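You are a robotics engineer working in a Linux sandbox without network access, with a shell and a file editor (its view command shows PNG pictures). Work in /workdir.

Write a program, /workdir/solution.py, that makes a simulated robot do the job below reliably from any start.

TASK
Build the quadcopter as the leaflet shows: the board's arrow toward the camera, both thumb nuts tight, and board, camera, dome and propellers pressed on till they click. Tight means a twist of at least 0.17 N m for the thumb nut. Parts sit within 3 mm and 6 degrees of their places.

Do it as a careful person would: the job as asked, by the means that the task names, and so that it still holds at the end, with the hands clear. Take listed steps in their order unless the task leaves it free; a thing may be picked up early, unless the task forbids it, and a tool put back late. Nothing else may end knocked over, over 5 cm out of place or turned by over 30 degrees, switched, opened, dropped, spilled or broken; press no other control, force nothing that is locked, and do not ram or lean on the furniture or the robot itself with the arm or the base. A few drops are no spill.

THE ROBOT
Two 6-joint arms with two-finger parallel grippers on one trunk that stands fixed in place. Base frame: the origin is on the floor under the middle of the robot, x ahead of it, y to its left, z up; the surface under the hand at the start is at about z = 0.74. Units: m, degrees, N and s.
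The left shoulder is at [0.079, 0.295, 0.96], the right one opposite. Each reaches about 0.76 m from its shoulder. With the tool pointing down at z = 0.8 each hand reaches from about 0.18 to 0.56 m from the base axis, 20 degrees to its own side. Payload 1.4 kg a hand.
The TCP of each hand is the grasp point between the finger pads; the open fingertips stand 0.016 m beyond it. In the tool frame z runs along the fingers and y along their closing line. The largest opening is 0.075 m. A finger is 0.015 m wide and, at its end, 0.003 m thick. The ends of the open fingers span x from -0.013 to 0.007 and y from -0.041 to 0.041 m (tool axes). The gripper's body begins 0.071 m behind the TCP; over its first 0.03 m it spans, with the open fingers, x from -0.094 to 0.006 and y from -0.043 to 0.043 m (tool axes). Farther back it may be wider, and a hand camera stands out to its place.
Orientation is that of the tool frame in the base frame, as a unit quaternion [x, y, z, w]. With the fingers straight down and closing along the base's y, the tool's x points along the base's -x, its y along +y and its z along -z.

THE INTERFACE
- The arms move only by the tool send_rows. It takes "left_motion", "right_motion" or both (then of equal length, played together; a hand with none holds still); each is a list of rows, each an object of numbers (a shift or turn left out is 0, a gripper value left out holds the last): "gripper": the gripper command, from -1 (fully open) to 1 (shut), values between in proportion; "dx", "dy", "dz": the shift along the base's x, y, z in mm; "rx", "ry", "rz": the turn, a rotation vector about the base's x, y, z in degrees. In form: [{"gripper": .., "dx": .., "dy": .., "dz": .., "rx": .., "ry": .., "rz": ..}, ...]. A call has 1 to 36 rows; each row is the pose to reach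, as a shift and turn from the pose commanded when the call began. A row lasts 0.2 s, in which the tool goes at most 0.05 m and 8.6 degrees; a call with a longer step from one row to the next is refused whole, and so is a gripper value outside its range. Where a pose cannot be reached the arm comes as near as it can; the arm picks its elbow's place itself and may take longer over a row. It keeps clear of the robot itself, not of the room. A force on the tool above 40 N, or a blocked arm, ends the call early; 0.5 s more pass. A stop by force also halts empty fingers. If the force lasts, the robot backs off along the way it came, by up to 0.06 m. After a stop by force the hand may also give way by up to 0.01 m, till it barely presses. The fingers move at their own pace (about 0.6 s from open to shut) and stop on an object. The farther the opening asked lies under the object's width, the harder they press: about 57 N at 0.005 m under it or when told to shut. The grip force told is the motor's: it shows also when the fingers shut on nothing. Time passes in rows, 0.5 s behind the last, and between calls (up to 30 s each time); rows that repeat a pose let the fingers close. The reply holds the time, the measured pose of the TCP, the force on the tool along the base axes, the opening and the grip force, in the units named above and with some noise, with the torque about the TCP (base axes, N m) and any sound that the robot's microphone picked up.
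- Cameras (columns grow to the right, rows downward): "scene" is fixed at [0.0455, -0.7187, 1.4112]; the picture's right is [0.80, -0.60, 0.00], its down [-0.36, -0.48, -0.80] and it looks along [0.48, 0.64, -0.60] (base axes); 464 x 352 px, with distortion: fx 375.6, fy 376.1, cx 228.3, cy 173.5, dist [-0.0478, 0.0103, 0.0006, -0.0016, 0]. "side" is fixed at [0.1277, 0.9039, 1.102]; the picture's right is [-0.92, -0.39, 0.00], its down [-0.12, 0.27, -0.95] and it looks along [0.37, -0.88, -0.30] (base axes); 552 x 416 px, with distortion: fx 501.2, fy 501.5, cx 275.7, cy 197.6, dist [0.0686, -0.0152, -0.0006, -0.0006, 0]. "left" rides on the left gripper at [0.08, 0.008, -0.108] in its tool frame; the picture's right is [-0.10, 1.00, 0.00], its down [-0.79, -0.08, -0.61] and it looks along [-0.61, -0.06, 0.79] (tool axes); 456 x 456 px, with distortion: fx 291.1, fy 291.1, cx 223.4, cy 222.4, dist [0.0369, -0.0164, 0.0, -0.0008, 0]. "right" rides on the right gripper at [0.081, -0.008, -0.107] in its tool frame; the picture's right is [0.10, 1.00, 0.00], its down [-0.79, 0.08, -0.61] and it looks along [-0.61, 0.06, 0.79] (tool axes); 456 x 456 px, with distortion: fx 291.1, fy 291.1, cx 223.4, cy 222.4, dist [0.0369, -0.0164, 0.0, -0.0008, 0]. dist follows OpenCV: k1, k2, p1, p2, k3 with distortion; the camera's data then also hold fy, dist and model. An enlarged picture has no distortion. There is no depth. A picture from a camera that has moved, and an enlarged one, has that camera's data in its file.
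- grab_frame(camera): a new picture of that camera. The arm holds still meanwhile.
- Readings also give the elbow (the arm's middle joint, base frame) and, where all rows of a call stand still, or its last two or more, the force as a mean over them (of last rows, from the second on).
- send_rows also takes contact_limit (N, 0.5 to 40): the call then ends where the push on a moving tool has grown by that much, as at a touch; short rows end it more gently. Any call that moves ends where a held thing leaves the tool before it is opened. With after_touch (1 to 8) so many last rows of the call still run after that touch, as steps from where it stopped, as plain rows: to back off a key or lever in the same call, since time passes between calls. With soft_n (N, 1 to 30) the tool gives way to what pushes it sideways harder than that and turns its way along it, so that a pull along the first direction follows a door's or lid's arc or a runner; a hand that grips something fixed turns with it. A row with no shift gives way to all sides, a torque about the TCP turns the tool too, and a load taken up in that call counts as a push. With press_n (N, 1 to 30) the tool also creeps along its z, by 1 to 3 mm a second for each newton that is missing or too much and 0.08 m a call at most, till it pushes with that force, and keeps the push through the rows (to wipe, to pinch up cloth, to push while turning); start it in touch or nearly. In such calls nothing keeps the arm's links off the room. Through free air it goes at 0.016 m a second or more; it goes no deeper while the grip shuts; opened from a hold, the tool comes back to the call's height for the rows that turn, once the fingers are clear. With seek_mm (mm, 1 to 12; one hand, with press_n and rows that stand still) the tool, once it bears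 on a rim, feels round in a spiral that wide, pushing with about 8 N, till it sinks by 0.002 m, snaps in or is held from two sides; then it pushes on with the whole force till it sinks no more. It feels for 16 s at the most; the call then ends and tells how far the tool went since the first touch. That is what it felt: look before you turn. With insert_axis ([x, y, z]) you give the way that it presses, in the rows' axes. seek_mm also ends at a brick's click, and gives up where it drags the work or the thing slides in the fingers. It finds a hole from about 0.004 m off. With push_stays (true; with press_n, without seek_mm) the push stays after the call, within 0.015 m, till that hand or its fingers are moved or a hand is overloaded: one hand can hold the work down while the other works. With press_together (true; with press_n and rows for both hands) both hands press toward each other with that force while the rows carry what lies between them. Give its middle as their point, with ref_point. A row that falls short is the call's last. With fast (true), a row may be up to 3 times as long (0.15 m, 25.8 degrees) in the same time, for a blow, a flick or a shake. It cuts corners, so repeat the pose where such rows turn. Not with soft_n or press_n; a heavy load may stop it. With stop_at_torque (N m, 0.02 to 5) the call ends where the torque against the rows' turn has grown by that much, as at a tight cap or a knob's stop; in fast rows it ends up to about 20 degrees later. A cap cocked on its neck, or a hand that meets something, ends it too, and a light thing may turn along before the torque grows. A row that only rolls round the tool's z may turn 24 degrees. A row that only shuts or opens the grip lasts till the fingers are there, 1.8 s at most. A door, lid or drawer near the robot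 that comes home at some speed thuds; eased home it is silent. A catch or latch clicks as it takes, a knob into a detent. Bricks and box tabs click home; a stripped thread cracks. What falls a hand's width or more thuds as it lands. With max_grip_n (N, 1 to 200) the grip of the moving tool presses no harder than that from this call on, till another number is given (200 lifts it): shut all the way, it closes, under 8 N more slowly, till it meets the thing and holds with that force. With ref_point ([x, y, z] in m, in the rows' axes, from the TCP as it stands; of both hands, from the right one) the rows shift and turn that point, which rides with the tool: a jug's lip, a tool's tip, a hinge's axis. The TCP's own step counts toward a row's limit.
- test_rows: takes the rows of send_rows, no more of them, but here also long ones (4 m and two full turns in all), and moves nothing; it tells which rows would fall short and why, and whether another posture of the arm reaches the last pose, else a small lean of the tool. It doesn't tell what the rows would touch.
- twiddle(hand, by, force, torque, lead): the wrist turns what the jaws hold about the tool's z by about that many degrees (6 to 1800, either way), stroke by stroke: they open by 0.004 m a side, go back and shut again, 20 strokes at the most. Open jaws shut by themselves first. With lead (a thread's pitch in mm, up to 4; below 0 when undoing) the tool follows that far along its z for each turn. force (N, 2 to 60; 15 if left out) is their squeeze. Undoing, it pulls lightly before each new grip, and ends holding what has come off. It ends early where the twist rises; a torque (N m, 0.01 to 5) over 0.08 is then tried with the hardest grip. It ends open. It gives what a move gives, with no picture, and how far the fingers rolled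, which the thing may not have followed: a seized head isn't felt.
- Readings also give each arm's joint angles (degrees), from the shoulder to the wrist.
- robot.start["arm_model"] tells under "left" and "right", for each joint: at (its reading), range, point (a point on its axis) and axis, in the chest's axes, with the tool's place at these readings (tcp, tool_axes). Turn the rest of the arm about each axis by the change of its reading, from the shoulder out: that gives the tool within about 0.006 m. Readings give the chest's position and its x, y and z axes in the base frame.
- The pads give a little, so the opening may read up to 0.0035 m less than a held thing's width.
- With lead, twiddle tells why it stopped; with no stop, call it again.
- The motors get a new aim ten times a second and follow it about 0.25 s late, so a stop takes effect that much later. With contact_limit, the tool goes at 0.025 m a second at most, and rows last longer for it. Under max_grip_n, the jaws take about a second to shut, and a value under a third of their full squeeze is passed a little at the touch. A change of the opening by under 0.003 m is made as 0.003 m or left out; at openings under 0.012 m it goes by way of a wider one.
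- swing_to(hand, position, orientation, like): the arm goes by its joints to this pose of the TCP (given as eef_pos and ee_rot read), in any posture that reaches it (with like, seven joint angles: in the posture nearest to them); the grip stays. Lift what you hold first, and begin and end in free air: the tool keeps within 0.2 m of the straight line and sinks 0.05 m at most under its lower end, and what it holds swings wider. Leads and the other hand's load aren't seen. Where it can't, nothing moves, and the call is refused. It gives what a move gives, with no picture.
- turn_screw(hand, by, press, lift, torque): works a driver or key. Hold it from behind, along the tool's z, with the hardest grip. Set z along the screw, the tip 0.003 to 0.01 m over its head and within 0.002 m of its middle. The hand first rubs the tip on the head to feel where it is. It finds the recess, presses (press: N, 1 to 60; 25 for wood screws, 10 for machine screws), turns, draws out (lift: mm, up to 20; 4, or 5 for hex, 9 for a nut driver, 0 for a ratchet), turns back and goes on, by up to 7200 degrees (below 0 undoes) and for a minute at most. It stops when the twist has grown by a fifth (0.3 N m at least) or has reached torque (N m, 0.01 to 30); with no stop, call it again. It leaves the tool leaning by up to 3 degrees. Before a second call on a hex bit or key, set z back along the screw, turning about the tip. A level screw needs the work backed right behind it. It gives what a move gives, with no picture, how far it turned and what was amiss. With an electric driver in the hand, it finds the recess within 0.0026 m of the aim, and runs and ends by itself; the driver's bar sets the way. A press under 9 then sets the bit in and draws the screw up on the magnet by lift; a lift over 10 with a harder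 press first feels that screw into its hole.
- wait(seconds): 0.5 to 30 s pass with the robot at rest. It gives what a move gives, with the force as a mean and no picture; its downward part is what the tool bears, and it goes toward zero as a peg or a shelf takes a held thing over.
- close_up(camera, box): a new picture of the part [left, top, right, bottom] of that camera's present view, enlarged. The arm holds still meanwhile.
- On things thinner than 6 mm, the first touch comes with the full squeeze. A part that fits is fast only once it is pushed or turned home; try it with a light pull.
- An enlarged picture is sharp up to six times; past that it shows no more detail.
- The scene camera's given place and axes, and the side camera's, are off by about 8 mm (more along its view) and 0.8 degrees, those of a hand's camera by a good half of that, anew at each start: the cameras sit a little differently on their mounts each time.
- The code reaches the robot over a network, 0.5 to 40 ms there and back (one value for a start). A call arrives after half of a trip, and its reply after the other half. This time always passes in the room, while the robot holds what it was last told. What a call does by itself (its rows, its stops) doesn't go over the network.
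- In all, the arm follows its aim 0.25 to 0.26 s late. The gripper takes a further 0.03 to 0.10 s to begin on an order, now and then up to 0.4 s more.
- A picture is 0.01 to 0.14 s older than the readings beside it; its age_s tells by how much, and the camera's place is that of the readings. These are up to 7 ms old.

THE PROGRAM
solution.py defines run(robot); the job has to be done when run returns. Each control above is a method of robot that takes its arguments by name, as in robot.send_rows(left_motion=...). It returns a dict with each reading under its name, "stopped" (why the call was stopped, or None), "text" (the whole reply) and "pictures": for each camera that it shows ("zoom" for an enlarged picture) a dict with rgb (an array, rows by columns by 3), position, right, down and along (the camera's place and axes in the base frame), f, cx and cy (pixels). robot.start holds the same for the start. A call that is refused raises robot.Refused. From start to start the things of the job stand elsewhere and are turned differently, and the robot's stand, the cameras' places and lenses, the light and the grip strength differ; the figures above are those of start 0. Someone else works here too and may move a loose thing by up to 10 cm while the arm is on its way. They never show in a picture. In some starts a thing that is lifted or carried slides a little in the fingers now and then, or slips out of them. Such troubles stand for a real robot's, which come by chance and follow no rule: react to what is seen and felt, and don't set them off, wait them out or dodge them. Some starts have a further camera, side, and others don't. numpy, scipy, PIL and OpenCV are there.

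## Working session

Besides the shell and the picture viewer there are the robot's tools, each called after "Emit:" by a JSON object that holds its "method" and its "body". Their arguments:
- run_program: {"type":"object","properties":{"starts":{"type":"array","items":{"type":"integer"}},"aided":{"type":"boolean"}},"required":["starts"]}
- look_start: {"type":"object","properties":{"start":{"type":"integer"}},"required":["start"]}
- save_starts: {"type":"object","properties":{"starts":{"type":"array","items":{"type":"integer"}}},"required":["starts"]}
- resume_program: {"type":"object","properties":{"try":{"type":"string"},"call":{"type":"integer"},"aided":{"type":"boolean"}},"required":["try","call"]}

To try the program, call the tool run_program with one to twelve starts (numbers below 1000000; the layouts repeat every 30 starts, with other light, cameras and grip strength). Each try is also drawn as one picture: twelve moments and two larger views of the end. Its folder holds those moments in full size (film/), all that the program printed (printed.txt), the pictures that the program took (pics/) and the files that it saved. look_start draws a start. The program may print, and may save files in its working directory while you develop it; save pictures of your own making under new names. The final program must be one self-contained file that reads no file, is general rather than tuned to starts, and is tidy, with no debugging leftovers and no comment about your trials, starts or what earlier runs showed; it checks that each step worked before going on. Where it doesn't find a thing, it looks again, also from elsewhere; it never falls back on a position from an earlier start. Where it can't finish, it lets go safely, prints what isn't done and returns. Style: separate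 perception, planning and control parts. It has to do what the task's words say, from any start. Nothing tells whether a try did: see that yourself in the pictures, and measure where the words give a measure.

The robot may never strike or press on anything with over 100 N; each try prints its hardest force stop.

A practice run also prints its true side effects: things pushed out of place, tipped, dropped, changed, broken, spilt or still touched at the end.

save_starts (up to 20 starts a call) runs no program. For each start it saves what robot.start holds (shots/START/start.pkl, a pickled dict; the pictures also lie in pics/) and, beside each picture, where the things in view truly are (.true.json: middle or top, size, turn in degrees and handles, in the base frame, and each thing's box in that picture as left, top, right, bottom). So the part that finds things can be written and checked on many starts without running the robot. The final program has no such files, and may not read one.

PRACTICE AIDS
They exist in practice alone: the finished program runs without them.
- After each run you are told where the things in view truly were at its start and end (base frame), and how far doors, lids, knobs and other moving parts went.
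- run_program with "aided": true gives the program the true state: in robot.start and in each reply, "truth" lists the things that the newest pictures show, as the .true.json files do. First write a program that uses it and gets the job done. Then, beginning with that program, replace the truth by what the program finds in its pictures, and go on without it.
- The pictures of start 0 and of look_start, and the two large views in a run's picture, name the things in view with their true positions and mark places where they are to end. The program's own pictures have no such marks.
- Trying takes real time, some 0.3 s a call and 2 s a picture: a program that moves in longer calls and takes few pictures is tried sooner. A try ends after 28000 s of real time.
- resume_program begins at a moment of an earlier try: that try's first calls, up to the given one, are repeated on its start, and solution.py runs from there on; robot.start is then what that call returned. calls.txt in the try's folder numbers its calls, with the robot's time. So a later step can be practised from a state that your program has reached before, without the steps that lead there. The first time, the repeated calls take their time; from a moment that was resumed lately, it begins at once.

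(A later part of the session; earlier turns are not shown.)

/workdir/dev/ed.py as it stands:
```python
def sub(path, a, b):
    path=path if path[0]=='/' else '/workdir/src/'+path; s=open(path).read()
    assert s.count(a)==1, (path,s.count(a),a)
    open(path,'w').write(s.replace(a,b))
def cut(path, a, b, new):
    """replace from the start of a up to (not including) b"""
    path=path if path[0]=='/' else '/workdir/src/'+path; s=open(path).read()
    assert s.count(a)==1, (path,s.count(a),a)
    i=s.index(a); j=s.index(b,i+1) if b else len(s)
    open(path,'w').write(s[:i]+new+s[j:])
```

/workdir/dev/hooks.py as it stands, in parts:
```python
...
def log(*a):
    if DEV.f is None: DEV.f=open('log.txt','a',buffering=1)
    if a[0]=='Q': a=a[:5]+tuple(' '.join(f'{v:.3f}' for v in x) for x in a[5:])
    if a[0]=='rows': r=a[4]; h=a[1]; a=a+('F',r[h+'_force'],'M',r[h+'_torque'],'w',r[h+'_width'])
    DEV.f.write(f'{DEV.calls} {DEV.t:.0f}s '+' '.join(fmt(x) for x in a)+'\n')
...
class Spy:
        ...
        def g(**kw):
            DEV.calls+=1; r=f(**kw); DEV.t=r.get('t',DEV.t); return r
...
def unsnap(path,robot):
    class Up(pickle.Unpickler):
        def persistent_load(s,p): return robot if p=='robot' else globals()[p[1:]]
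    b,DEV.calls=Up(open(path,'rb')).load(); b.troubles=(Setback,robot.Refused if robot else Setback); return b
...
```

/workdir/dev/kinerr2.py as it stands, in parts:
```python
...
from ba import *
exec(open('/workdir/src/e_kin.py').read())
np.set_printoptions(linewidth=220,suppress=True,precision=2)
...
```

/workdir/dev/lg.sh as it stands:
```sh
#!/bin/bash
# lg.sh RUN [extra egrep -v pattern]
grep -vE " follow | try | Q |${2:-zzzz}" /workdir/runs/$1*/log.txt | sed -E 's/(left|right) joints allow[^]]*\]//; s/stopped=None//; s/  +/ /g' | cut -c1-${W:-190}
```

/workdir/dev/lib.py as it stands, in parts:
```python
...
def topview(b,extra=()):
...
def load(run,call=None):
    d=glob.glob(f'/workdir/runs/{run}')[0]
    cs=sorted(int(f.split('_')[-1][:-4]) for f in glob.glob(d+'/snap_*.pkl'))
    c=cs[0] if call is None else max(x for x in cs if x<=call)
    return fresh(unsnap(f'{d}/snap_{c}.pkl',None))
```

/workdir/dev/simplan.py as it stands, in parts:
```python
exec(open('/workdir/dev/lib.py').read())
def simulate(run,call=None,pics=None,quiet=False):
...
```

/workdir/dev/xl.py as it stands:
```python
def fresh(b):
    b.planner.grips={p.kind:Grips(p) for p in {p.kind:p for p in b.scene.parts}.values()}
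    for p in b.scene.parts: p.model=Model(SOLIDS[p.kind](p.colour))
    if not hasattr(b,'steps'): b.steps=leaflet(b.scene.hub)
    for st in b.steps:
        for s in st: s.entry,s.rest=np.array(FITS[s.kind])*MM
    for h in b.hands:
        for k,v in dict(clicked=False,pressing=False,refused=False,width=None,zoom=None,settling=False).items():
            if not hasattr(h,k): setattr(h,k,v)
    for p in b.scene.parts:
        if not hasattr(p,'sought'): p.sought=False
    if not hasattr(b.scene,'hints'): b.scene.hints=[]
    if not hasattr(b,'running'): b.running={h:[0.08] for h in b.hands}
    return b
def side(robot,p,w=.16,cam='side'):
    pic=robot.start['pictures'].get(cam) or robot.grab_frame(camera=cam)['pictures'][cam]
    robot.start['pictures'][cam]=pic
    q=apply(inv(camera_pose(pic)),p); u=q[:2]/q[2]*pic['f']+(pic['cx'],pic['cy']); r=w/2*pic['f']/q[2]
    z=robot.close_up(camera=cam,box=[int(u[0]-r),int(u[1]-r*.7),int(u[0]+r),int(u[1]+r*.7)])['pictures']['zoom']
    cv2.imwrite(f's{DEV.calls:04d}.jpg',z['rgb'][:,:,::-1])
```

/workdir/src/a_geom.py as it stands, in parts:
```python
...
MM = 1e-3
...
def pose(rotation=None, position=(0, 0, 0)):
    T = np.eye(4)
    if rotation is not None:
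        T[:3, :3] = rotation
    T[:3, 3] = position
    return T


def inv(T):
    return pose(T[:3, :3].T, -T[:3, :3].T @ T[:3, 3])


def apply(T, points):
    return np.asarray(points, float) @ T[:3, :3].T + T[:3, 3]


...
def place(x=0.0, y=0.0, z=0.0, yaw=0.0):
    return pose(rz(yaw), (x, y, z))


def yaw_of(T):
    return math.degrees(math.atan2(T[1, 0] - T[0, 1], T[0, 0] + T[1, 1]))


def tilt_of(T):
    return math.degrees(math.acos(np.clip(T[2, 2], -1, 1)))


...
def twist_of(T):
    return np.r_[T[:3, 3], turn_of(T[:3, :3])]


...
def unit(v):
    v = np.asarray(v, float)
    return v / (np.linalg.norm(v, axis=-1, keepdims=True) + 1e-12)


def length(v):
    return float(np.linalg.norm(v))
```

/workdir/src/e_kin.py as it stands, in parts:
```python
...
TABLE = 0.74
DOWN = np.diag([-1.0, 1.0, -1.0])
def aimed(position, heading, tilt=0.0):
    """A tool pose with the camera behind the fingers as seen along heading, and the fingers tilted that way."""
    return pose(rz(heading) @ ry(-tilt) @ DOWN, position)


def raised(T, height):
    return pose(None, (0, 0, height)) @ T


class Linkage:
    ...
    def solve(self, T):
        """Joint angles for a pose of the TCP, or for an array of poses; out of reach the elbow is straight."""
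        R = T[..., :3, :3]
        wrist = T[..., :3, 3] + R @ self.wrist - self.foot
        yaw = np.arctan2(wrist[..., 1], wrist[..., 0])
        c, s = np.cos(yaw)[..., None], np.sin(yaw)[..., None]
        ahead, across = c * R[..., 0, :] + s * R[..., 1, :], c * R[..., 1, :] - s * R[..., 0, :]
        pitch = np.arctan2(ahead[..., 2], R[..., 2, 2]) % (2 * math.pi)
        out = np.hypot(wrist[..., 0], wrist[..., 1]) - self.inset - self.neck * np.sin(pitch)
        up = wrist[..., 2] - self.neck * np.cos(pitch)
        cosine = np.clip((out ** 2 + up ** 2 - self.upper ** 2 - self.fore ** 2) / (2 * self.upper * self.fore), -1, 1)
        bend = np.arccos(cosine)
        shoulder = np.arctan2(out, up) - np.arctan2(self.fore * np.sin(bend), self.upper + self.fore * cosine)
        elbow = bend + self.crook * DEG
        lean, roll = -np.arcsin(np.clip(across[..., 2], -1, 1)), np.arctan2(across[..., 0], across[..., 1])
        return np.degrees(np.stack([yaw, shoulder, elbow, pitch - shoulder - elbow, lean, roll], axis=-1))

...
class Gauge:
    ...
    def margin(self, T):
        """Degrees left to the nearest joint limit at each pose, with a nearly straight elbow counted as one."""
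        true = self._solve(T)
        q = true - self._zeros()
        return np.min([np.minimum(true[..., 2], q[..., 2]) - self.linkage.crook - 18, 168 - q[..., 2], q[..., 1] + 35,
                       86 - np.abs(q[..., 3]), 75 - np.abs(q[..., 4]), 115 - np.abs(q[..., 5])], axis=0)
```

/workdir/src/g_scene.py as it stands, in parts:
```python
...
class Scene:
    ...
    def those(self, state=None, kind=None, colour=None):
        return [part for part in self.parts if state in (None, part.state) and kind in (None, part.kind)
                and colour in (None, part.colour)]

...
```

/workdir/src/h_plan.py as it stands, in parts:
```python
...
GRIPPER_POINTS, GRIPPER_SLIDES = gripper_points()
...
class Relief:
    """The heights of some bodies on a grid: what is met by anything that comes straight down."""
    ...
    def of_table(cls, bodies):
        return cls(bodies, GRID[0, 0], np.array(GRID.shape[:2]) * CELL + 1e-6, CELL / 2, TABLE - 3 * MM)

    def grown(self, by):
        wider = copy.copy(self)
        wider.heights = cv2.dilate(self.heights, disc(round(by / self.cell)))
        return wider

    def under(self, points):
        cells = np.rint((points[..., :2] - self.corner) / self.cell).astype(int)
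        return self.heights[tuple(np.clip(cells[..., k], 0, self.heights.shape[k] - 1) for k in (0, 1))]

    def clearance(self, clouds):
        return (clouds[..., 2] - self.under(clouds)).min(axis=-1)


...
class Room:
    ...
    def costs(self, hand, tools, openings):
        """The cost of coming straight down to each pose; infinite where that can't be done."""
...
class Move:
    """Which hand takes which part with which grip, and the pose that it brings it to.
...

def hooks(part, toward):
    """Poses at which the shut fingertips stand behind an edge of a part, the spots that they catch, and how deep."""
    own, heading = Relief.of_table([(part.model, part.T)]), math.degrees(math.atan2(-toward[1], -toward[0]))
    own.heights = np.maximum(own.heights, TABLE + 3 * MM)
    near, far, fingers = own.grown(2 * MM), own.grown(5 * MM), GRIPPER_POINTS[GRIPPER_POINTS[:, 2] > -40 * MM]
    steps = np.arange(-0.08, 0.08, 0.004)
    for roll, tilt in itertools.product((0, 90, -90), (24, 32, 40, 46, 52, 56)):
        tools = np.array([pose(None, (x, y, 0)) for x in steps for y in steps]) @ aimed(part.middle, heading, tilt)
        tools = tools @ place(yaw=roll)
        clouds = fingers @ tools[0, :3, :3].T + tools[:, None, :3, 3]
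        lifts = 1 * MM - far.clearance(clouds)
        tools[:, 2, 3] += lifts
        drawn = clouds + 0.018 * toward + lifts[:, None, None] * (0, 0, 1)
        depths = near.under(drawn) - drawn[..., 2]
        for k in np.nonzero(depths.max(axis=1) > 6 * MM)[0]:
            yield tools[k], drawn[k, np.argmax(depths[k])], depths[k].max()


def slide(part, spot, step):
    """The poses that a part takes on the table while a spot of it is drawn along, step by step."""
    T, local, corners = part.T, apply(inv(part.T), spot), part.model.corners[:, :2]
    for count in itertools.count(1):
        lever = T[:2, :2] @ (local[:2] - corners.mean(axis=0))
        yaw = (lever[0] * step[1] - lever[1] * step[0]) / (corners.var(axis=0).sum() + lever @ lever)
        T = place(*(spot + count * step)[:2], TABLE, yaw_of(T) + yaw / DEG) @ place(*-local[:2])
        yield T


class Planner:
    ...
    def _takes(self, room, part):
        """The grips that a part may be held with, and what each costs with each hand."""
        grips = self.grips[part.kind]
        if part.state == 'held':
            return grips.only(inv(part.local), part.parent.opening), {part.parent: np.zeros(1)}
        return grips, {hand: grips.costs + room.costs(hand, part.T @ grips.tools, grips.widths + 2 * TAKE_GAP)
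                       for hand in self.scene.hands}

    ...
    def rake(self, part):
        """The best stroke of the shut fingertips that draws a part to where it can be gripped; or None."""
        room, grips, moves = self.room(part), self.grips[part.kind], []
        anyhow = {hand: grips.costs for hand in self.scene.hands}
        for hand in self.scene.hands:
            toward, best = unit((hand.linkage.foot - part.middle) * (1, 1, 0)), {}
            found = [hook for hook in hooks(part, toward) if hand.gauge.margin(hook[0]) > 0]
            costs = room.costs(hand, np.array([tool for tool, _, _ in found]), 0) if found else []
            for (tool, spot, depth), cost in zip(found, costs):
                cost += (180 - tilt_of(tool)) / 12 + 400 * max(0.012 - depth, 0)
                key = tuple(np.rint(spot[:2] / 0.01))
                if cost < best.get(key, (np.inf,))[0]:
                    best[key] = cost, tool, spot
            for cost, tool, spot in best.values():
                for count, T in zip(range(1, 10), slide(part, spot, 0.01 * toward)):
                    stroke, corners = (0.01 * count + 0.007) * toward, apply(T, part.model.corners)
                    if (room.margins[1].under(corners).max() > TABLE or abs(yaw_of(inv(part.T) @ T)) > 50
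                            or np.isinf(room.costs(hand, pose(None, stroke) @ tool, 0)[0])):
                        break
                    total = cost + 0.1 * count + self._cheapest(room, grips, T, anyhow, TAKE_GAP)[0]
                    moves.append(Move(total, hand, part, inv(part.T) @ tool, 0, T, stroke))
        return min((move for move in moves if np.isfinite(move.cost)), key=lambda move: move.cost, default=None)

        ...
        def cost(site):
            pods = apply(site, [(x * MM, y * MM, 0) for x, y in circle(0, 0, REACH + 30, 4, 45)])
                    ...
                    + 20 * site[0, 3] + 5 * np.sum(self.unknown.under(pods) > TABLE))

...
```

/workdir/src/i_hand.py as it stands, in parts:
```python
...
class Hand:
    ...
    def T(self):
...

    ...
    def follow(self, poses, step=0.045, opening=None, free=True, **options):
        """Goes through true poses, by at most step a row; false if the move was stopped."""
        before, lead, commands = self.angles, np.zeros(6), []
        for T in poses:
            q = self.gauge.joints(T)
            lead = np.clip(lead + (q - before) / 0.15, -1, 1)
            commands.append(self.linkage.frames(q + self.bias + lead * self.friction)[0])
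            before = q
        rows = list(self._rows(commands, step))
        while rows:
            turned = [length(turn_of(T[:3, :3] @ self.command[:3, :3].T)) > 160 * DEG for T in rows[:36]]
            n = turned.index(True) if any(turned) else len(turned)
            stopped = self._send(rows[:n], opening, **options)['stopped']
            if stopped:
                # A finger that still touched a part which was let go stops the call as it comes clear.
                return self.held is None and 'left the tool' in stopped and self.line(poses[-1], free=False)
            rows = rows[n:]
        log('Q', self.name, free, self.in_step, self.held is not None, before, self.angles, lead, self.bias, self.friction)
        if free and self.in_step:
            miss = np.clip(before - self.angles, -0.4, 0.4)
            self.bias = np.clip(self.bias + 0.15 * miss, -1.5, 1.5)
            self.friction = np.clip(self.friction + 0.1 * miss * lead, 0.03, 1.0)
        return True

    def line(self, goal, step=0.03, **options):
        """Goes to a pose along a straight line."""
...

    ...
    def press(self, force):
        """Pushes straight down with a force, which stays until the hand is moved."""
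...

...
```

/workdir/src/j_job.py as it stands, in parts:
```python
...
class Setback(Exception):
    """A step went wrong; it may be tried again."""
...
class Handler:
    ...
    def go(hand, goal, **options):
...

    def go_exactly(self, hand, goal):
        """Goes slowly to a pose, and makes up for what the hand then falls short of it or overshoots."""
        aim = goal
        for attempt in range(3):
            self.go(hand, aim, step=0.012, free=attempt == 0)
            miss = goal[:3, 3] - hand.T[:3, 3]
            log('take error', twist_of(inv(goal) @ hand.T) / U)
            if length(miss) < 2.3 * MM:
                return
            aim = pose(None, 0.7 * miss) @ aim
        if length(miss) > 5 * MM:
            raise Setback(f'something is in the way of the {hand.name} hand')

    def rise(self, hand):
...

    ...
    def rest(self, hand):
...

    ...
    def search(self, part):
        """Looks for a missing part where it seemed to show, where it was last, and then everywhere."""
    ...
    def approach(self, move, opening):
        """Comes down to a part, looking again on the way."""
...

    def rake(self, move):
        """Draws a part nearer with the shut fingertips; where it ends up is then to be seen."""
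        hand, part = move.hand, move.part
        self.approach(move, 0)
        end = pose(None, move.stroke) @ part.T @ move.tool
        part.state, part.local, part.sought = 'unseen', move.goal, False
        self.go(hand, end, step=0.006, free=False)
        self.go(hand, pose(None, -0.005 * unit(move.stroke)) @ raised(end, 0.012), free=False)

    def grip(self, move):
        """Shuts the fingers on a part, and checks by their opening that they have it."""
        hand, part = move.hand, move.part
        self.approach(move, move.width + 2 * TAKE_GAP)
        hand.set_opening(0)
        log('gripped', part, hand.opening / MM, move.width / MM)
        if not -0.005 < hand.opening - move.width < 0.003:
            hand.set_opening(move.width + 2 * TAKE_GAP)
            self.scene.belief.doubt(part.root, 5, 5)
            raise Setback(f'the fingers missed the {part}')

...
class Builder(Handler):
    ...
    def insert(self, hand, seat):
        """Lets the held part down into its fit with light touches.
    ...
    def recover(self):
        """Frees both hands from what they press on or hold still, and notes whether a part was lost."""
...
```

```bash
cd /workdir; for s in 96 97 113 116 92; do echo == $s; grep -E "FAR|MOVE|RAKED|SETBACK|DONE|take error|gripped|stopped=s|out of r|LOST" runs/038_start$s/log.txt | sed -E 's/array//g; s/  +/ /g' | cut -c1-170; done
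```

```text
== 96
59 85s FAR [('yellow guard', ([ 0.73, -0.51])), ('green board', ([ 0.65, -0.12]))]
59 85s MOVE yellow guard right 10.54 52.00 [-0.05 0.02 0. ] [ 73.42 -50.85] 148.53 [ 68.54 -49.78] 144.16
65 103s take error [-0.04 -0.66 1.06 -0.02 0.33 -0.02]
71 109s RAKED loose [ 67.78 -50.52] 134.84
71 109s MOVE yellow guard right 7.75 48.00
77 116s take error [ 0.67 -0.76 -0.64 0.07 0.04 0.04]
78 117s gripped yellow guard 36.00 39.20
89 129s DONE
89 129s FAR [('green board', ([ 0.65, -0.12]))]
89 129s MOVE green board right 9.57 46.00 [-0.03 -0.01 0. ] [ 65.23 -11.59] 158.14 [ 64.47 -11.82] 131.28
95 142s take error [-0.14 -0.21 0.71 0.37 -0.27 -0.03]
101 147s RAKED loose [ 64.49 -11.59] 154.07
101 147s MOVE green board right 8.10 48.00
107 157s take error [ 0.91 1.55 -0.17 0.07 0.09 0.12]
108 158s gripped green board 35.00 36.00
113 164s SETBACK there is no room for the green board
113 164s FAR []
== 97
62 71s FAR [('teal battery', ([0.66, 0.1 ])), ('blue prop', ([ 0.77, -0.37])), ('white dome', ([0.74, 0.18]))]
62 71s MOVE teal battery left 7.68 40.00 [-0.07 0.02 0. ] [65.58 10.05] 8.95 [62.31 12.6 ] 58.86
69 93s take error [-0.74 -1.05 0.46 0.09 -0.2 -0.08]
75 102s RAKED loose [65.02 10.06] 17.57
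75 102s FAR [('teal battery', ([0.65, 0.1 ])), ('blue prop', ([ 0.77, -0.37])), ('white dome', ([0.74, 0.18]))]
75 102s MOVE teal battery left 7.11 46.00 [-0.06 0.02 0. ] [65.02 10.06] 17.57 [61.98 12.1 ] 61.91
81 119s take error [-2.39 -1.34 -0.44 0.07 -0.52 0.08]
82 120s take error [ 2.39 0.33 1.47 0.11 -0.32 0.06]
83 121s take error [ 2.26 0.36 0.58 -0.25 -0.23 0.07]
89 127s RAKED loose [63.14 10.57] 39.95
89 127s MOVE teal battery left 4.49 40.00
95 136s take error [ 3.47 -2.67 3.03 0.15 0.31 -0.13]
96 137s take error [-1.69 1.03 -1.12 0.02 0.03 0.24]
97 138s gripped teal battery 36.50 36.70
109 150s DONE
109 150s FAR [('blue prop', ([ 0.77, -0.37])), ('white dome', ([0.74, 0.18]))]
109 150s MOVE blue prop right 14.93 52.00 [-0.07 0.01 0. ] [ 76.6 -36.89] 80.76 [ 70.65 -36.24] 72.99
116 165s take error [ 0.1 1.16 -0.49 0.18 0.09 0.01]
122 173s RAKED loose [ 76.6 -37.22] 80.51
122 173s FAR [('blue prop', ([ 0.77, -0.37])), ('white dome', ([0.74, 0.18]))]
122 173s MOVE blue prop right 15.18 52.00 [-0.07 0.01 0. ] [ 76.6 -37.22] 80.51 [ 70.66 -36.55] 73.07
128 186s take error [ 1.31 -19.62 -3.7 3. -0.08 0.04]
129 187s take error [ 0.26 14.98 6.82 0.05 0.08 -0.18]
130 188s take error [ 0.3 2.7 -1.12 -0.02 0.15 -0.22]
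136 196s RAKED loose [ 76.56 -37.31] 81.04
136 196s FAR [('blue prop', ([ 0.77, -0.37])), ('white dome', ([0.74, 0.18]))]
136 196s MOVE blue prop right 15.52 52.00 [-0.07 0.01 0. ] [ 76.56 -37.31] 81.04 [ 70.62 -36.63] 73.68
142 209s take error [ 0.77 -17.63 -4.16 2.56 0.15 0.01]
143 210s take error [0.49 2.77 0.97 1.54 0.24 0.28]
144 211s take error [0.54 3.23 0.6 1.73 0.12 0.08]
150 219s RAKED loose [ 76.46 -37.24] 81.41
150 219s FAR [('blue prop', ([ 0.76, -0.37])), ('white dome', ([0.74, 0.18]))]
150 219s MOVE blue prop right 15.32 52.00 [-0.07 0.01 0. ] [ 76.46 -37.24] 81.41 [ 70.52 -36.57] 74.00
156 231s take error [ 0.23 0.99 -0.5 0.02 0.12 0.23]
162 239s RAKED loose [ 76.43 -37.29] 81.34
162 239s FAR [('blue prop', ([ 0.76, -0.37])), ('white dome', ([0.74, 0.18]))]
162 239s MOVE blue prop right 15.26 52.00 [-0.07 0.01 0. ] [ 76.43 -37.29] 81.34 [ 70.48 -36.61] 73.99
168 253s take error [-1.13 0.17 0.26 -0.3 0.13 -0.12]
174 261s RAKED loose [ 76.43 -37.33] 81.14
174 261s FAR [('blue prop', ([ 0.76, -0.37])), ('white dome', ([0.74, 0.18]))]
174 261s MOVE blue prop right 15.26 52.00 [-0.07 0.01 0. ] [ 76.43 -37.33] 81.14 [ 70.49 -36.65] 73.82
180 274s take error [ 0.33 -6.35 -1.15 0.6 -0.11 -0.15]
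181 274s take error [0.65 2.57 0.39 0.11 0.01 0.22]
182 275s take error [-1.67 1.82 -0.25 0.31 0.05 -0.08]
188 283s RAKED loose [ 76.4 -37.32] 81.28
== 113
60 91s FAR [('teal battery', ([ 0.66, -0.04])), ('yellow guard', ([ 0.7 , -0.45]))]
60 91s MOVE teal battery right 12.89 56.00 [-0.05 -0.02 0. ] [66.35 -4.45] 39.04 [62.61 -6.62] 64.66
66 109s take error [ 0.15 -5.03 -1.85 0.7 -0.26 0.08]
67 110s take error [-2.07 3.25 0.44 0.04 -0.14 -0.3 ]
68 111s take error [ 1.36 2.8 1.1 -0.1 -0.35 0.01]
74 119s RAKED loose [63.65 -6.04] 45.80
74 119s FAR [('teal battery', ([ 0.64, -0.06])), ('yellow guard', ([ 0.7 , -0.45]))]
74 119s MOVE teal battery right 9.17 46.00 [-0.02 -0.01 0. ] [63.65 -6.04] 45.80 [62.1 -6.94] 54.82
80 136s take error [-0.23 0.6 -0.33 -0.21 0.08 -0. ]
86 143s RAKED loose [63.25 -6.36] 48.67
86 143s FAR [('teal battery', ([ 0.63, -0.06])), ('yellow guard', ([ 0.7 , -0.45]))]
86 143s MOVE teal battery right 8.96 40.00 [-0.02 -0.01 0. ] [63.25 -6.36] 48.67 [62.35 -6.61] 64.56
92 158s take error [-0.33 -7.84 -5.86 0.77 -0.07 0.04]
93 159s take error [2.22 2.78 3.55 0.58 0.14 0.23]
94 160s take error [-2.2 4.63 0.94 -0.01 -0.02 -0.11]
94 160s SETBACK something is in the way of the right hand
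96 162s FAR [('teal battery', ([ 0.63, -0.06])), ('yellow guard', ([ 0.7 , -0.45]))]
96 162s MOVE teal battery right 9.18 46.00 [-0.02 -0.01 0. ] [63.42 -6.24] 49.04 [61.87 -7.14] 58.09
102 173s take error [-1.15 1.88 2. -0.19 0.1 -0.12]
103 174s take error [-0.78 1.47 0.69 -0.18 -0.01 0.03]
109 181s RAKED loose [62.49 -6.85] 53.52
109 181s MOVE teal battery left 6.00 48.00
116 196s take error [-1.24 -0.39 -1.18 -0.04 -0.43 -0.18]
117 197s gripped teal battery 36.50 36.70
129 208s DONE
129 208s FAR [('yellow guard', ([ 0.7 , -0.45]))]
129 208s MOVE yellow guard right 7.77 46.00 [-0.06 0.02 0. ] [ 70.31 -45.46] -156.83 [ 64.59 -43.59] -152.34
136 225s take error [-1.84 -0.48 -0.33 0.02 -0.4 0.04]
142 232s RAKED loose [ 64.92 -43.86] -152.54
142 232s MOVE yellow guard right 5.43 40.00
148 239s take error [-0.95 0.31 -1.29 0.06 -0.39 0.33]
149 240s gripped yellow guard 37.30 39.20
160 251s DONE
160 251s FAR []
== 116
71 98s FAR [('yellow guard', ([ 0.81, -0.3 ]))]
71 98s MOVE yellow guard right 1.07 0.00 None [ 56.14 -27.97] -89.49 [ 51. -38.] -30.00
77 120s take error [ 0.38 -1.59 -0.57 0.24 0.05 0.08]
78 122s gripped yellow guard 36.40 39.20
89 132s FAR [('yellow guard', ([ 0.8, -0.3]))]
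89 132s MOVE yellow guard right 11.69 52.00 [-0.09 0. 0. ] [ 80.43 -30.2 ] -176.63 [ 72.48 -30.75] 177.10
95 148s take error [ 1.91 -0.49 0.37 -0.19 0.14 0.17]
101 157s RAKED loose [ 74.04 -29.9 ] -170.94
101 157s FAR [('yellow guard', ([ 0.74, -0.3 ]))]
101 157s MOVE yellow guard right 6.91 32.00 [-0.1 0. 0. ] [ 74.04 -29.9 ] -170.94 [ 65.05 -29.54] -167.39
107 176s take error [ 0.24 2.71 -1.36 -0.4 -0.01 -0.03]
108 176s take error [-1.48 -0.68 -0.17 -0. 0.06 0.09]
114 185s RAKED loose [ 66.07 -27.96] -152.15
114 185s MOVE yellow guard right 5.52 32.00
120 192s take error [ 2.18 -0.93 -0.94 0.05 0.48 0.11]
121 193s take error [ 0.56 -0.88 0.85 0.11 0.21 -0.39]
122 194s gripped yellow guard 37.10 39.20
133 204s DONE
133 204s FAR []
== 92
101 173s FAR [('teal battery', ([ 0.64, -0.06]))]
101 173s MOVE teal battery right 7.14 46.00 [-0.06 -0.03 0. ] [64.08 -6.49] 2.43 [60.77 -7.88] -43.72
107 192s take error [-1.57 0.49 -1.62 -0.01 -0.23 -0.07]
108 192s take error [ 0.76 -0.78 1.3 -0.05 -0.02 -0.05]
114 198s RAKED loose [61.33 -7.17] 154.46
114 198s MOVE teal battery right 4.13 40.00
120 206s take error [-0.41 0.47 -0.07 0.21 0.08 0.08]
121 207s gripped teal battery 36.60 36.70
132 218s DONE
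132 218s FAR []
```

```bash
cd /workdir; grep -E "^(12[4-9]|13[0-2]|14[0-3]) .* (Q|rows) " runs/038_start97/log.txt | sed -E 's/(left|right) joints allow[^]]*\]//; s/stopped=None//' | awk '{ if($3=="Q"){printf "%s Q",$1; for(i=9;i<=11;i++)printf " %.1f",$i; printf " |"; for(i=15;i<=17;i++)printf " %.1f",$i; printf " | bias"; for(i=27;i<=29;i++)printf " %.2f",$i; printf " fr"; for(i=33;i<=35;i++)printf " %.2f",$i; print ""} else print }' | cut -c1-150; echo; grep -E "^(6[2-9]|9[0-4]) .* (Q|rows) " runs/038_start113/log.txt | sed -E 's/(left|right) joints allow[^]]*\]//; s/stopped=None//' | awk '{ if($3=="Q"){printf "%s Q",$1; for(i=9;i<=11;i++)printf " %.1f",$i; printf " |"; for(i=15;i<=17;i++)printf " %.1f",$i; printf " | bias"; for(i=27;i<=29;i++)printf " %.2f",$i; printf " fr"; for(i=33;i<=35;i++)printf " %.2f",$i; print ""} else print }' | cut -c1-150;  W=170 dev/lg.sh 038_start96 " rows " | tail -14
```

```text
126 184s rows right 3 {}    F [5.2, -1.1, -3.8] M [-0.04, 0.07, 0.01] w 0.00
126 Q 82.1 36.7 3.8 | 83.4 35.3 5.2 | bias 0.02 -0.15 0.23 fr 0.37 0.23 0.03
128 186s rows right 1 {}    F [-12.7, 1.0, 3.7] M [0.08, 0.05, -0.09] w 0.00
128 Q 86.5 32.1 4.1 | 86.1 31.0 2.5 | bias -0.04 -0.09 0.17 fr 0.33 0.19 0.07
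129 187s rows right 3 {}    F [9.9, -1.2, -2.2] M [0.02, 0.08, -0.01] w 0.00
129 Q 85.2 37.8 -0.3 | 87.1 34.6 0.9 | bias 0.02 -0.03 0.23 fr 0.37 0.15 0.03
130 188s rows right 2 {}    F [-15.1, 1.9, 3.5] M [-0.02, -0.12, 0.01] w 0.00
130 Q 84.6 36.4 1.7 | 85.3 35.0 2.4 | bias 0.02 -0.03 0.23 fr 0.37 0.15 0.03
131 191s rows right 11 {}    F [7.6, -0.9, -3.7] M [-0.06, -0.04, 0.04] w 0.00
131 Q 66.5 75.0 -18.8 | 66.8 74.5 -18.4 | bias 0.02 -0.03 0.23 fr 0.37 0.15 0.03
132 191s rows right 1 {}    F [-1.0, -0.2, -1.3] M [-0.07, -0.06, 0.06] w 0.00
132 Q 65.7 73.4 -16.4 | 65.9 73.7 -16.0 | bias 0.02 -0.03 0.23 fr 0.37 0.15 0.03
140 207s rows right 3 {}    F [-17.4, 1.5, 3.1] M [-0.04, -0.08, -0.04] w 0.00
140 Q 83.1 34.5 5.1 | 83.0 36.1 4.5 | bias -0.06 -0.02 0.17 fr 0.34 0.10 0.07
142 209s rows right 2 {}    F [-14.2, 0.4, 3.8] M [0.02, -0.08, -0.06] w 0.00
142 Q 86.4 32.4 3.8 | 85.8 31.8 2.5 | bias -0.05 -0.08 0.23 fr 0.35 0.14 0.03
143 210s rows right 3 {}    F [16.4, -0.8, -6.2] M [0.02, 0.13, -0.06] w 0.00
143 Q 85.6 37.0 0.1 | 85.3 36.7 -0.9 | bias 0.01 -0.02 0.29 fr 0.39 0.10 0.03

64 108s rows right 3 {}    F [-7.6, -4.0, 2.0] M [-0.08, 0.07, 0.01] w 0.00
64 Q 79.3 42.5 6.0 | 80.3 40.7 7.0 | bias 0.03 -0.03 -0.10 fr 0.37 0.19 0.21
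66 109s rows right 2 {}    F [-10.6, -5.7, 4.3] M [0.04, -0.03, -0.05] w 0.00
66 Q 83.9 38.6 5.4 | 83.1 39.5 4.6 | bias -0.03 0.03 -0.16 fr 0.33 0.15 0.25
67 110s rows right 1 {}    F [-12.8, -6.8, 4.8] M [0.13, -0.01, 0.01] w 0.00
67 Q 84.1 39.1 4.8 | 83.7 39.8 4.4 | bias 0.03 -0.03 -0.10 fr 0.37 0.19 0.21
68 111s rows right 1 {}    F [-3.1, -0.8, 0.4] M [-0.03, -0.06, -0.04] w 0.00
68 Q 84.2 38.4 5.4 | 83.9 39.2 4.9 | bias 0.03 -0.03 -0.10 fr 0.37 0.19 0.21
69 114s rows right 10 {}    F [4.4, 1.4, -1.5] M [-0.04, 0.1, 0.06] w 0.00
69 Q 67.7 73.6 -13.2 | 67.9 72.9 -14.0 | bias 0.03 -0.03 -0.10 fr 0.37 0.19 0.21
90 156s rows right 3 {}    F [9.7, 5.3, -2.0] M [-0.06, 0.06, 0.05] w 0.00
90 Q 76.1 38.4 29.7 | 77.4 35.5 31.2 | bias -0.10 -0.03 -0.15 fr 0.43 0.03 0.24
92 158s rows right 3 {}    F [0.7, -0.6, -0.4] M [-0.01, 0.07, 0.01] w 0.00
92 Q 78.4 39.0 26.8 | 77.4 39.3 26.7 | bias -0.16 0.03 -0.21 fr 0.39 0.07 0.28
93 159s rows right 2 {}    F [8.0, 5.3, -1.7] M [-0.06, 0.07, -0.07] w 0.00
93 Q 78.5 40.5 25.2 | 78.3 40.7 24.7 | bias -0.10 -0.02 -0.20 fr 0.43 0.04 0.27
94 160s rows right 1 {}    F [-8.9, -6.3, 1.6] M [0.03, -0.07, 0.04] w 0.00
94 Q 78.1 40.5 25.6 | 77.6 41.6 25.0 | bias -0.10 -0.02 -0.20 fr 0.43 0.04 0.27
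89 129s SNAP 89
89 129s FAR [('green board', array([ 0.65, -0.12]))]
89 129s MOVE green board right 9.57 46.00 [-0.03 -0.01 0. ] [ 65.23 -11.59] 158.14 [ 64.47 -11.82] 131.28
94 140s moved? 0.58 [-0.96 -1.31 0.05 0.22 -0.16 0.35]
95 142s take error [-0.14 -0.21 0.71 0.37 -0.27 -0.03]
101 147s confirm green board 0.71 300.00 (0.91 1.00) 2.04
101 147s RAKED loose [ 64.49 -11.59] 154.07
101 147s MOVE green board right 8.10 48.00
107 157s take error [ 0.91 1.55 -0.17 0.07 0.09 0.12]
108 158s gripped green board 35.00 36.00
110 160s held green board 0.68 112.80 [-0.01 -0.62 0.17 1.31 -0.1 0.07] free 0.66 [-0.07 -0.51 0.19 1.39 -0.07 -0.16]
113 164s held green board 0.48 116.20 [ 0.32 0.83 0.22 0.8 -0.7 -1.62] free 0.62 [-1.45 7.74 -3.62 16.18 -0.27 -6.03]
113 164s SETBACK there is no room for the green board
113 164s FAR []
```

```bash
cd /workdir; python3 - <<'E'
import sys; sys.path.insert(0,'/workdir/dev')
from ed import *
sub('e_kin.py',"self.linkage.crook - 18,","self.linkage.crook - 20,")
sub('i_hand.py',"        if free and self.in_step:\n","        if free and self.in_step and before[2] > 60:\n")
sub('j_job.py','''        for attempt in range(3):
            self.go(hand, aim, step=0.012, free=attempt == 0)''','''        for attempt in range(5):
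            self.go(hand, aim, step=0.012, free=attempt == 0)''')
sub('j_job.py',"aim = pose(None, 0.7 * miss) @ aim","aim = pose(None, np.clip(0.6 * miss, -3 * MM, 3 * MM)) @ aim")
E
cat > /tmp/x.py <<'E'
def run(robot):
    b=fresh(unsnap('/workdir/runs/038_start97/snap_109.pkl',Spy(robot))); P=b.planner
    for kind,spots in (('dome',[(0,0,16)]),('prop',[(25,0,7),(-25,0,7)])):
      p=max(b.scene.those('loose',kind),key=lambda p:p.T[0,3])
      for rep in range(2):
        h=min(b.hands,key=lambda h:length(h.linkage.foot-p.middle)); tw=unit((h.linkage.foot-p.middle)*(1,1,0)); head=math.degrees(math.atan2(-tw[1],-tw[0]))
        spot=min((apply(p.T,np.array(s)*MM) for s in spots),key=lambda s:length(s-h.linkage.foot))
        tools=[aimed(spot+(0,0,.006)-tw*.003,head,t)@place(yaw=r)@place(z=-.016) for t in (32,40,46,50,54) for r in (90,-90)]
        room=P.room(p); c=room.costs(h,np.array(tools),0); log('C',c,h.gauge.margin(np.array(tools)))
        if np.isinf(c.min()): break
        tool=tools[np.argmin(c)]; m=Move(0,h,p,inv(p.T)@tool,0,pose(None,.05*tw)@p.T,.05*tw); T0=p.T
        try:
            b.approach(m,0); side(b.hands[0].robot,spot,cam='scene',w=.2)
            h.press(2); log('AT',twist_of(inv(p.T@m.tool)@h.T)/U,(h.T[:3,3]-(p.T@m.tool)[:3,3])/MM); side(b.hands[0].robot,spot,cam='scene',w=.2)
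            end=pose(None,m.stroke)@h.T
            h.line(end,step=.004,free=False,press_n=2,insert_axis=[0,0,-1]); log('END',(h.T[:3,3]-end[:3,3])/MM); side(b.hands[0].robot,spot,cam='scene',w=.2)
            h.press(1)
            p.state,p.local='unseen',m.goal
            b.rise(h); b.search(p); log('RAKED',p,p.state,T0[:2,3]*100,p.T[:2,3]*100,yaw_of(T0),yaw_of(p.T))
        except Setback as e: log('SETBACK',e); b.recover()
    for h in b.hands: b.rest(h)
E
dev/mk.sh dev/hooks.py dev/xl.py /tmp/x.py
```

```text
(no output)
```

Emit:
{"method": "resume_program", "body": {"try": "038_start97", "call": 109}}

```text
start 97: the program ran to its end; ended at 257 s after 80 calls; force stops 0; side effects: none; picture: runs/039_start97/film.png
truly, at the start (base frame, m): quadcopter hub middle [0.516, 0.001, 0.773], turned -3.0 degrees; motor arm middle [0.344, -0.304, 0.765], turned 28.0 degrees; rotor guard middle [0.584, -0.249, 0.754], turned -88.0 degrees; motor arm middle [0.4, 0.151, 0.765], turned 104.0 degrees; rotor guard middle [0.618, 0.225, 0.754], turned 93.0 degrees; motor arm middle [0.479, 0.231, 0.765], turned 94.0 degrees; rotor guard middle [0.599, 0.338, 0.754], turned 89.0 degrees; motor arm middle [0.468, -0.265, 0.765], turned -85.0 degrees; rotor guard middle [0.542, -0.411, 0.754], turned 69.0 degrees; top plate middle [0.501, -0.148, 0.748], turned 0.0 degrees; flight battery middle [0.665, 0.088, 0.755], turned -172.0 degrees; kit propeller middle [0.355, -0.39, 0.748], turned 160.0 degrees; kit propeller middle [0.365, 0.301, 0.748], turned -156.0 degrees; kit propeller middle [0.468, 0.357, 0.748], turned -3.0 degrees; kit propeller middle [0.769, -0.384, 0.748], turned -99.0 degrees; control board middle [0.372, 0.055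, 0.745], turned 71.0 degrees
truly, at the end (base frame, m): quadcopter hub middle [0.516, 0.001, 0.773], turned -3.0 degrees; motor arm middle [0.344, -0.304, 0.765], turned 28.0 degrees; rotor guard middle [0.584, -0.249, 0.754], turned -88.0 degrees; motor arm middle [0.4, 0.151, 0.765], turned 104.0 degrees; rotor guard middle [0.618, 0.225, 0.754], turned 93.0 degrees; motor arm middle [0.479, 0.231, 0.765], turned 94.0 degrees; rotor guard middle [0.599, 0.338, 0.754], turned 89.0 degrees; motor arm middle [0.468, -0.265, 0.765], turned -85.0 degrees; rotor guard middle [0.542, -0.411, 0.754], turned 69.0 degrees; top plate middle [0.501, -0.148, 0.748], turned 0.0 degrees; flight battery middle [0.362, 0.39, 0.755], turned -31.0 degrees; kit propeller middle [0.355, -0.39, 0.748], turned 160.0 degrees; kit propeller middle [0.365, 0.301, 0.748], turned -156.0 degrees; kit propeller middle [0.468, 0.357, 0.748], turned -3.0 degrees; kit propeller middle [0.705, -0.376, 0.748], turned -156.0 degrees; control board middle [0.372, 0.055, 0.745], turned 71.0 degrees
```

```bash
cd /workdir; grep -E " C |AT|END|RAKED|SETBACK|take error|press_n" runs/039_start97/log.txt | sed -E 's/array//g; s/(left|right) joints allow[^]]*\]//; s/stopped=None//; s/  +/ /g' | cut -c1-250
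```

```text
109 0s C [ inf inf inf inf 3.15 inf 1.97 inf 1.76 inf] [-20. -20. -20. -20. 7.13 6.63 16.25 15.94 22.67 22.48]
115 160s take error [ 0.79 0.91 -2.27 0.03 -0.01 -0.09]
116 161s take error [ 0.47 2.2 -0.61 -0.15 0.04 -0.15]
117 161s take error [-0.63 2.77 0.36 -0.41 -0.04 -0.09]
118 162s take error [ 1.84 -4.61 1.13 -0.44 0.13 -0.09]
119 163s take error [-2.01 -1.72 0.42 -0.11 -0.06 0.07]
122 166s rows left 12 {'press_n': 2, 'insert_axis': [0, 0, -1], 'push_stays': True} F [-1.4, 0.7, 2.5] M [-0.05, -0.05, -0.01] w 0.00
122 166s AT [-2.52 0.54 10.09 -2.91 -0.05 -0.08] [ 7.92 -3.94 -5.49]
124 169s rows left 13 {'press_n': 2, 'insert_axis': [0, 0, -1]} F [5.5, -1.2, 0.7] M [0.0, -0.02, 0.02] w 0.00
124 169s END [ 13.82 -3.97 -17.26]
126 172s rows left 12 {'press_n': 1, 'insert_axis': [0, 0, -1], 'push_stays': True} F [-2.9, 1.0, 6.3] M [-0.04, 0.03, -0.06] w 0.00
132 178s RAKED white dome loose [73.86 18.19] [73.9 18.32] 1.66 0.71
132 178s C [ inf inf inf inf 3.29 inf 1.94 inf 1.76 inf] [-20. -20. -20. -20. 6.33 6.78 15.69 16.01 22.23 22.5 ]
138 186s take error [-0.88 4.11 -0.05 -0.42 -0.04 -0.14]
139 187s take error [ 0.71 -1.28 -0.4 0.11 -0.09 0.18]
141 190s rows left 12 {'press_n': 2, 'insert_axis': [0, 0, -1], 'push_stays': True} F [-12.1, 3.6, 5.3] M [-0.02, 0.01, -0.08] w 0.00
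141 190s AT [-2.25 0.65 10.67 -3.09 -0.14 0.1 ] [ 8.5 -3.75 -5.75]
143 193s rows left 13 {'press_n': 2, 'insert_axis': [0, 0, -1]} F [1.0, 0.4, 4.7] M [0.01, 0.05, 0.0] w 0.00
143 193s END [ 12.84 0.48 -17.48]
145 196s rows left 12 {'press_n': 1, 'insert_axis': [0, 0, -1], 'push_stays': True} F [-5.4, 1.3, 7.3] M [-0.09, 0.0, -0.1] w 0.00
151 203s RAKED white dome loose [73.9 18.32] [73.86 18.3 ] 0.71 0.71
151 203s C [ inf inf inf inf 4.97 2.56 4.63 2.65 4.62 2.65] [-20.26 -20.26 -17.78 -4.41 10.88 14.75 18.94 22.14 24.82 27.68]
158 214s take error [ 0.81 -0.17 -0.99 -0.14 0.27 -0.15]
160 217s rows right 12 {'press_n': 2, 'insert_axis': [0, 0, -1], 'push_stays': True} F [-4.9, 0.5, 2.7] M [0.04, 0.0, -0.02] w 0.00
160 217s AT [ 2.18 3.8 14.61 2.2 0.35 -0.19] [ 7.64 -2.86 -12.88]
162 220s rows right 13 {'press_n': 2, 'insert_axis': [0, 0, -1]} F [8.7, -1.7, 0.8] M [0.07, 0.0, -0.05] w 0.00
162 220s END [26.43 -3.8 -1.37]
164 223s rows right 12 {'press_n': 1, 'insert_axis': [0, 0, -1], 'push_stays': True} F [-4.7, 0.5, 7.4] M [0.13, 0.05, 0.04] w 0.00
170 230s RAKED blue prop loose [ 76.58 -36.88] [ 73.09 -36.84] 80.78 65.66
170 230s C [ inf 3.53 4.49 2.35 4.52 2.55 4.5 2.65 4.5 2.65] [ 3.11 8.59 24.66 27.89 28.84 27.82 28.53 27.76 28.17 27.69]
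176 238s take error [ 1.43 -1.03 -1.42 0.01 0.05 0.19]
178 240s rows right 12 {'press_n': 2, 'insert_axis': [0, 0, -1], 'push_stays': True} F [-4.1, 0.7, 3.3] M [0.05, 0.0, -0.02] w 0.00
178 240s AT [ 1.33 2.21 15.13 2.44 0.13 0.13] [ 7.87 -2.07 -13.01]
180 244s rows right 13 {'press_n': 2, 'insert_axis': [0, 0, -1]} F [4.4, -0.3, 3.5] M [0.07, -0.02, -0.03] w 0.00
180 244s END [28.8 -2.87 -2.39]
182 247s rows right 12 {'press_n': 1, 'insert_axis': [0, 0, -1], 'push_stays': True} F [3.0, -0.9, 4.8] M [0.08, 0.05, -0.02] w 0.00
188 253s RAKED blue prop loose [ 73.09 -36.84] [ 70.2 -36.5] 65.66 23.25
```

```bash
cd /workdir; python3 - <<'E'
import sys; sys.path.insert(0,'/workdir/dev')
from ed import *
cut('h_plan.py','def hooks(part, toward):','def slide(','''def hooks(part, toward):
    """Poses at which the shut fingertips stand behind an edge of a part, the spots that they catch, and a cost."""
    own, heading = Relief.of_table([(part.model, part.T)]), math.degrees(math.atan2(-toward[1], -toward[0]))
    own.heights = np.maximum(own.heights, TABLE + 0.5 * MM)
    near, far, fingers = own.grown(2 * MM), own.grown(4 * MM), GRIPPER_POINTS[GRIPPER_POINTS[:, 2] > -40 * MM]
    steps, across = np.arange(-0.08, 0.08, 0.004), np.cross(toward, (0, 0, 1))
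    shifts = np.array([pose(None, (x, y, 0)) for x in steps for y in steps])
    for roll, tilt in itertools.product((0, 90, -90), (24, 32, 40, 46, 50, 54)):
        tools = shifts @ aimed(part.middle, heading, tilt) @ place(yaw=roll)
        tools[:, 2, 3] += 1 * MM - far.clearance(fingers @ tools[0, :3, :3].T + tools[:, None, :3, 3])
        drawn = fingers @ tools[0, :3, :3].T + tools[:, None, :3, 3] + 0.018 * toward
        depths = -np.max([near.clearance(drawn + aside * MM * across) for aside in (-10, -5, 0, 5, 10)], axis=0)
        for k in np.nonzero(depths > 3 * MM)[0]:
            spot = drawn[k, np.argmax(near.under(drawn[k]) - drawn[k, :, 2])]
            yield tools[k], spot, tilt / 12 + 400 * max(8 * MM - depths[k], 0) + 100 * (drawn[k, :, 2].min() - TABLE)


''')
sub('h_plan.py','''            for (tool, spot, depth), cost in zip(found, costs):
                cost += (180 - tilt_of(tool)) / 12 + 400 * max(0.012 - depth, 0)
                key = tuple(np.rint(spot[:2] / 0.01))
                if cost < best.get(key, (np.inf,))[0]:
                    best[key] = cost, tool, spot
''','''            for (tool, spot, own_cost), cost in zip(found, costs):
                key = tuple(np.rint(spot[:2] / 0.01))
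                if cost + own_cost < best.get(key, (np.inf,))[0]:
                    best[key] = cost + own_cost, tool, spot
''')
sub('h_plan.py',"abs(yaw_of(inv(part.T) @ T)) > 50","abs(yaw_of(inv(part.T) @ T)) > 40")
cut('j_job.py','    def rake(self, move):','    def grip(','''    def rake(self, move):
        """Draws a part nearer with the shut fingertips, and looks whether it came along."""
        hand, part = move.hand, move.part
        self.approach(move, 0)
        before, start = part.T, raised(part.T @ move.tool, -3 * MM)
        part.state, part.local = 'unseen', move.goal
        self.go(hand, start, free=False)
        self.go(hand, pose(None, move.stroke) @ start, step=0.005, free=False)
        self.go(hand, pose(None, -0.005 * unit(move.stroke)) @ raised(hand.T, 0.012), free=False)
        self.search(part)
        log('RAKED', part, part.state, before[:2, 3] * 100, yaw_of(before), part.T[:2, 3] * 100, yaw_of(part.T), move.goal[:2, 3] * 100, yaw_of(move.goal))
        if length(part.T[:3, 3] - before[:3, 3]) < 8 * MM:
            raise Setback(f'the {part} did not come along')

''')
E
export OMP_NUM_THREADS=1 OPENBLAS_NUM_THREADS=1; rm -f /tmp/sp_*; (python3 dev/simplan.py a 035_start62 038_start96 035_start67 035_start68 038_start97 038_start92 > /tmp/o1 2>&1 &  python3 dev/simplan.py b 035_start75 035_start80 035_start84 035_start86 038_start113 038_start116 > /tmp/o2 2>&1; wait); cat /tmp/o1 /tmp/o2
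```

```text
035_start62 30 52s camera>0 hub>0 arm>8 plate>8 nut>0 guard!7 guard>48 RAKE battery c8 t50 L97 turn-28 battery>24 dome>48
038_start96 33 73s battery>8 prop>0 nut>0 hub>16 arm>0 camera>32 board>48 guard>40 guard>32 guard>32 RAKE guard c11 t54 L97 turn13 guard>40
035_start67 31 82s board>0 nut>0 hub>16 plate>0 nut>0 guard!7 guard>24 RAKE prop c13 t54 L77 turn39 prop>48 RAKE battery c10 t40 L57 turn38 battery>40 STUCK white dome
035_start68 32 52s plate>0 arm>0 arm>0 nut>0 hub>0 prop>0 camera>24 nut>32 guard!7 guard>32 guard>32 RAKE battery c4 t24 L67 turn3
038_start97 31 82s board>0 nut>0 hub>16 plate>0 nut>0 guard!7 guard>24 RAKE prop c15 t54 L67 turn-8 prop>40 RAKE battery c9 t50 L57 turn38 battery>40 STUCK white dome
038_start92 30 51s camera>0 hub>0 arm>8 plate>8 nut>0 guard!7 guard>48 RAKE battery c8 t46 L97 turn-22 battery>24 dome>48
035_start75 29 42s arm>0 nut>0 hub>0 battery>16 arm>0 RAKE guard c10 t46 L97 turn-11 guard>40 dome>40
035_start80 28 42s board>0 hub>24 plate>0 nut>0 guard!8 guard>48 RAKE battery c6 t32 L97 turn34 dome>32
035_start84 30 55s plate>0 camera>0 hub>16 prop>0 nut>32 guard!8 RAKE guard c9 t50 L77 turn8 guard>40 battery>24 dome>32
035_start86 29 47s battery>0 board>0 camera>0 nut>0 hub>24 camera!12 guard!7 RAKE guard c12 t54 L87 turn-2 guard>48 dome>32
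038_start113 7 21s nut>0 nut>0 dome>0 arm>0 arm>0 camera>0 STUCK red camera
038_start116 30 48s battery>0 board>0 camera>0 nut>0 hub>24 camera!8 nut>24 guard!9 RAKE guard c12 t50 L87 turn2 guard>48 dome>32
```

```bash
cd /workdir; export OMP_NUM_THREADS=1 OPENBLAS_NUM_THREADS=1; cat > /tmp/a.py <<'E'
exec(open('/workdir/dev/simplan.py').read().split("if __name__")[0])
pics=[]; b0=load('038_start113'); pics.append(topview(b0))
b=simulate('038_start113',pics=pics); P=b.planner; hub=b.scene.hub
print(P.site[:2,3],hub.T[:2,3],yaw_of(hub.T))
room=P.room(hub); g,t=P._takes(room,hub)
for h,c in t.items():
    ok=np.isfinite(c); print(h.name,ok.sum(),sorted(set(g.tilts[ok])),h.gauge.error[:3]/MM, [(yaw_of(hub.T@x@pose(DOWN)).__round__(),tl) for x,tl in zip(g.tools[ok],g.tilts[ok])][:30])
print(sorted(set(g.tilts)))
cv2.imwrite('/workdir/v/a.png',cv2.resize(np.hstack(pics),None,fx=.6,fy=.6,interpolation=cv2.INTER_AREA))
E
python3 /tmp/a.py
```

```text
038_start113 7 21s nut>0 nut>0 dome>0 arm>0 arm>0 camera>0 STUCK red camera
[ 0.4  -0.02] [ 0.53 -0.12] -92.61609723835215
left 2 [np.int64(48)] [ 1.83 -3.07  1.94] [(-48, np.int64(48)), (-33, np.int64(48))]
right 20 [np.int64(32), np.int64(40), np.int64(48)] [-32.64  -6.37  -2.47] [(-18, np.int64(32)), (-3, np.int64(32)), (12, np.int64(32)), (27, np.int64(32)), (42, np.int64(32)), (-33, np.int64(40)), (-18, np.int64(40)), (-3, np.int64(40)), (12, np.int64(40)), (27, np.int64(40)), (42, np.int64(40)), (57, np.int64(40)), (-33, np.int64(48)), (-18, np.int64(48)), (-3, np.int64(48)), (12, np.int64(48)), (27, np.int64(48)), (42, np.int64(48)), (57, np.int64(48)), (72, np.int64(48))]
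[np.int64(-10), np.int64(0), np.int64(8), np.int64(16), np.int64(24), np.int64(32), np.int64(40), np.int64(48)]
```

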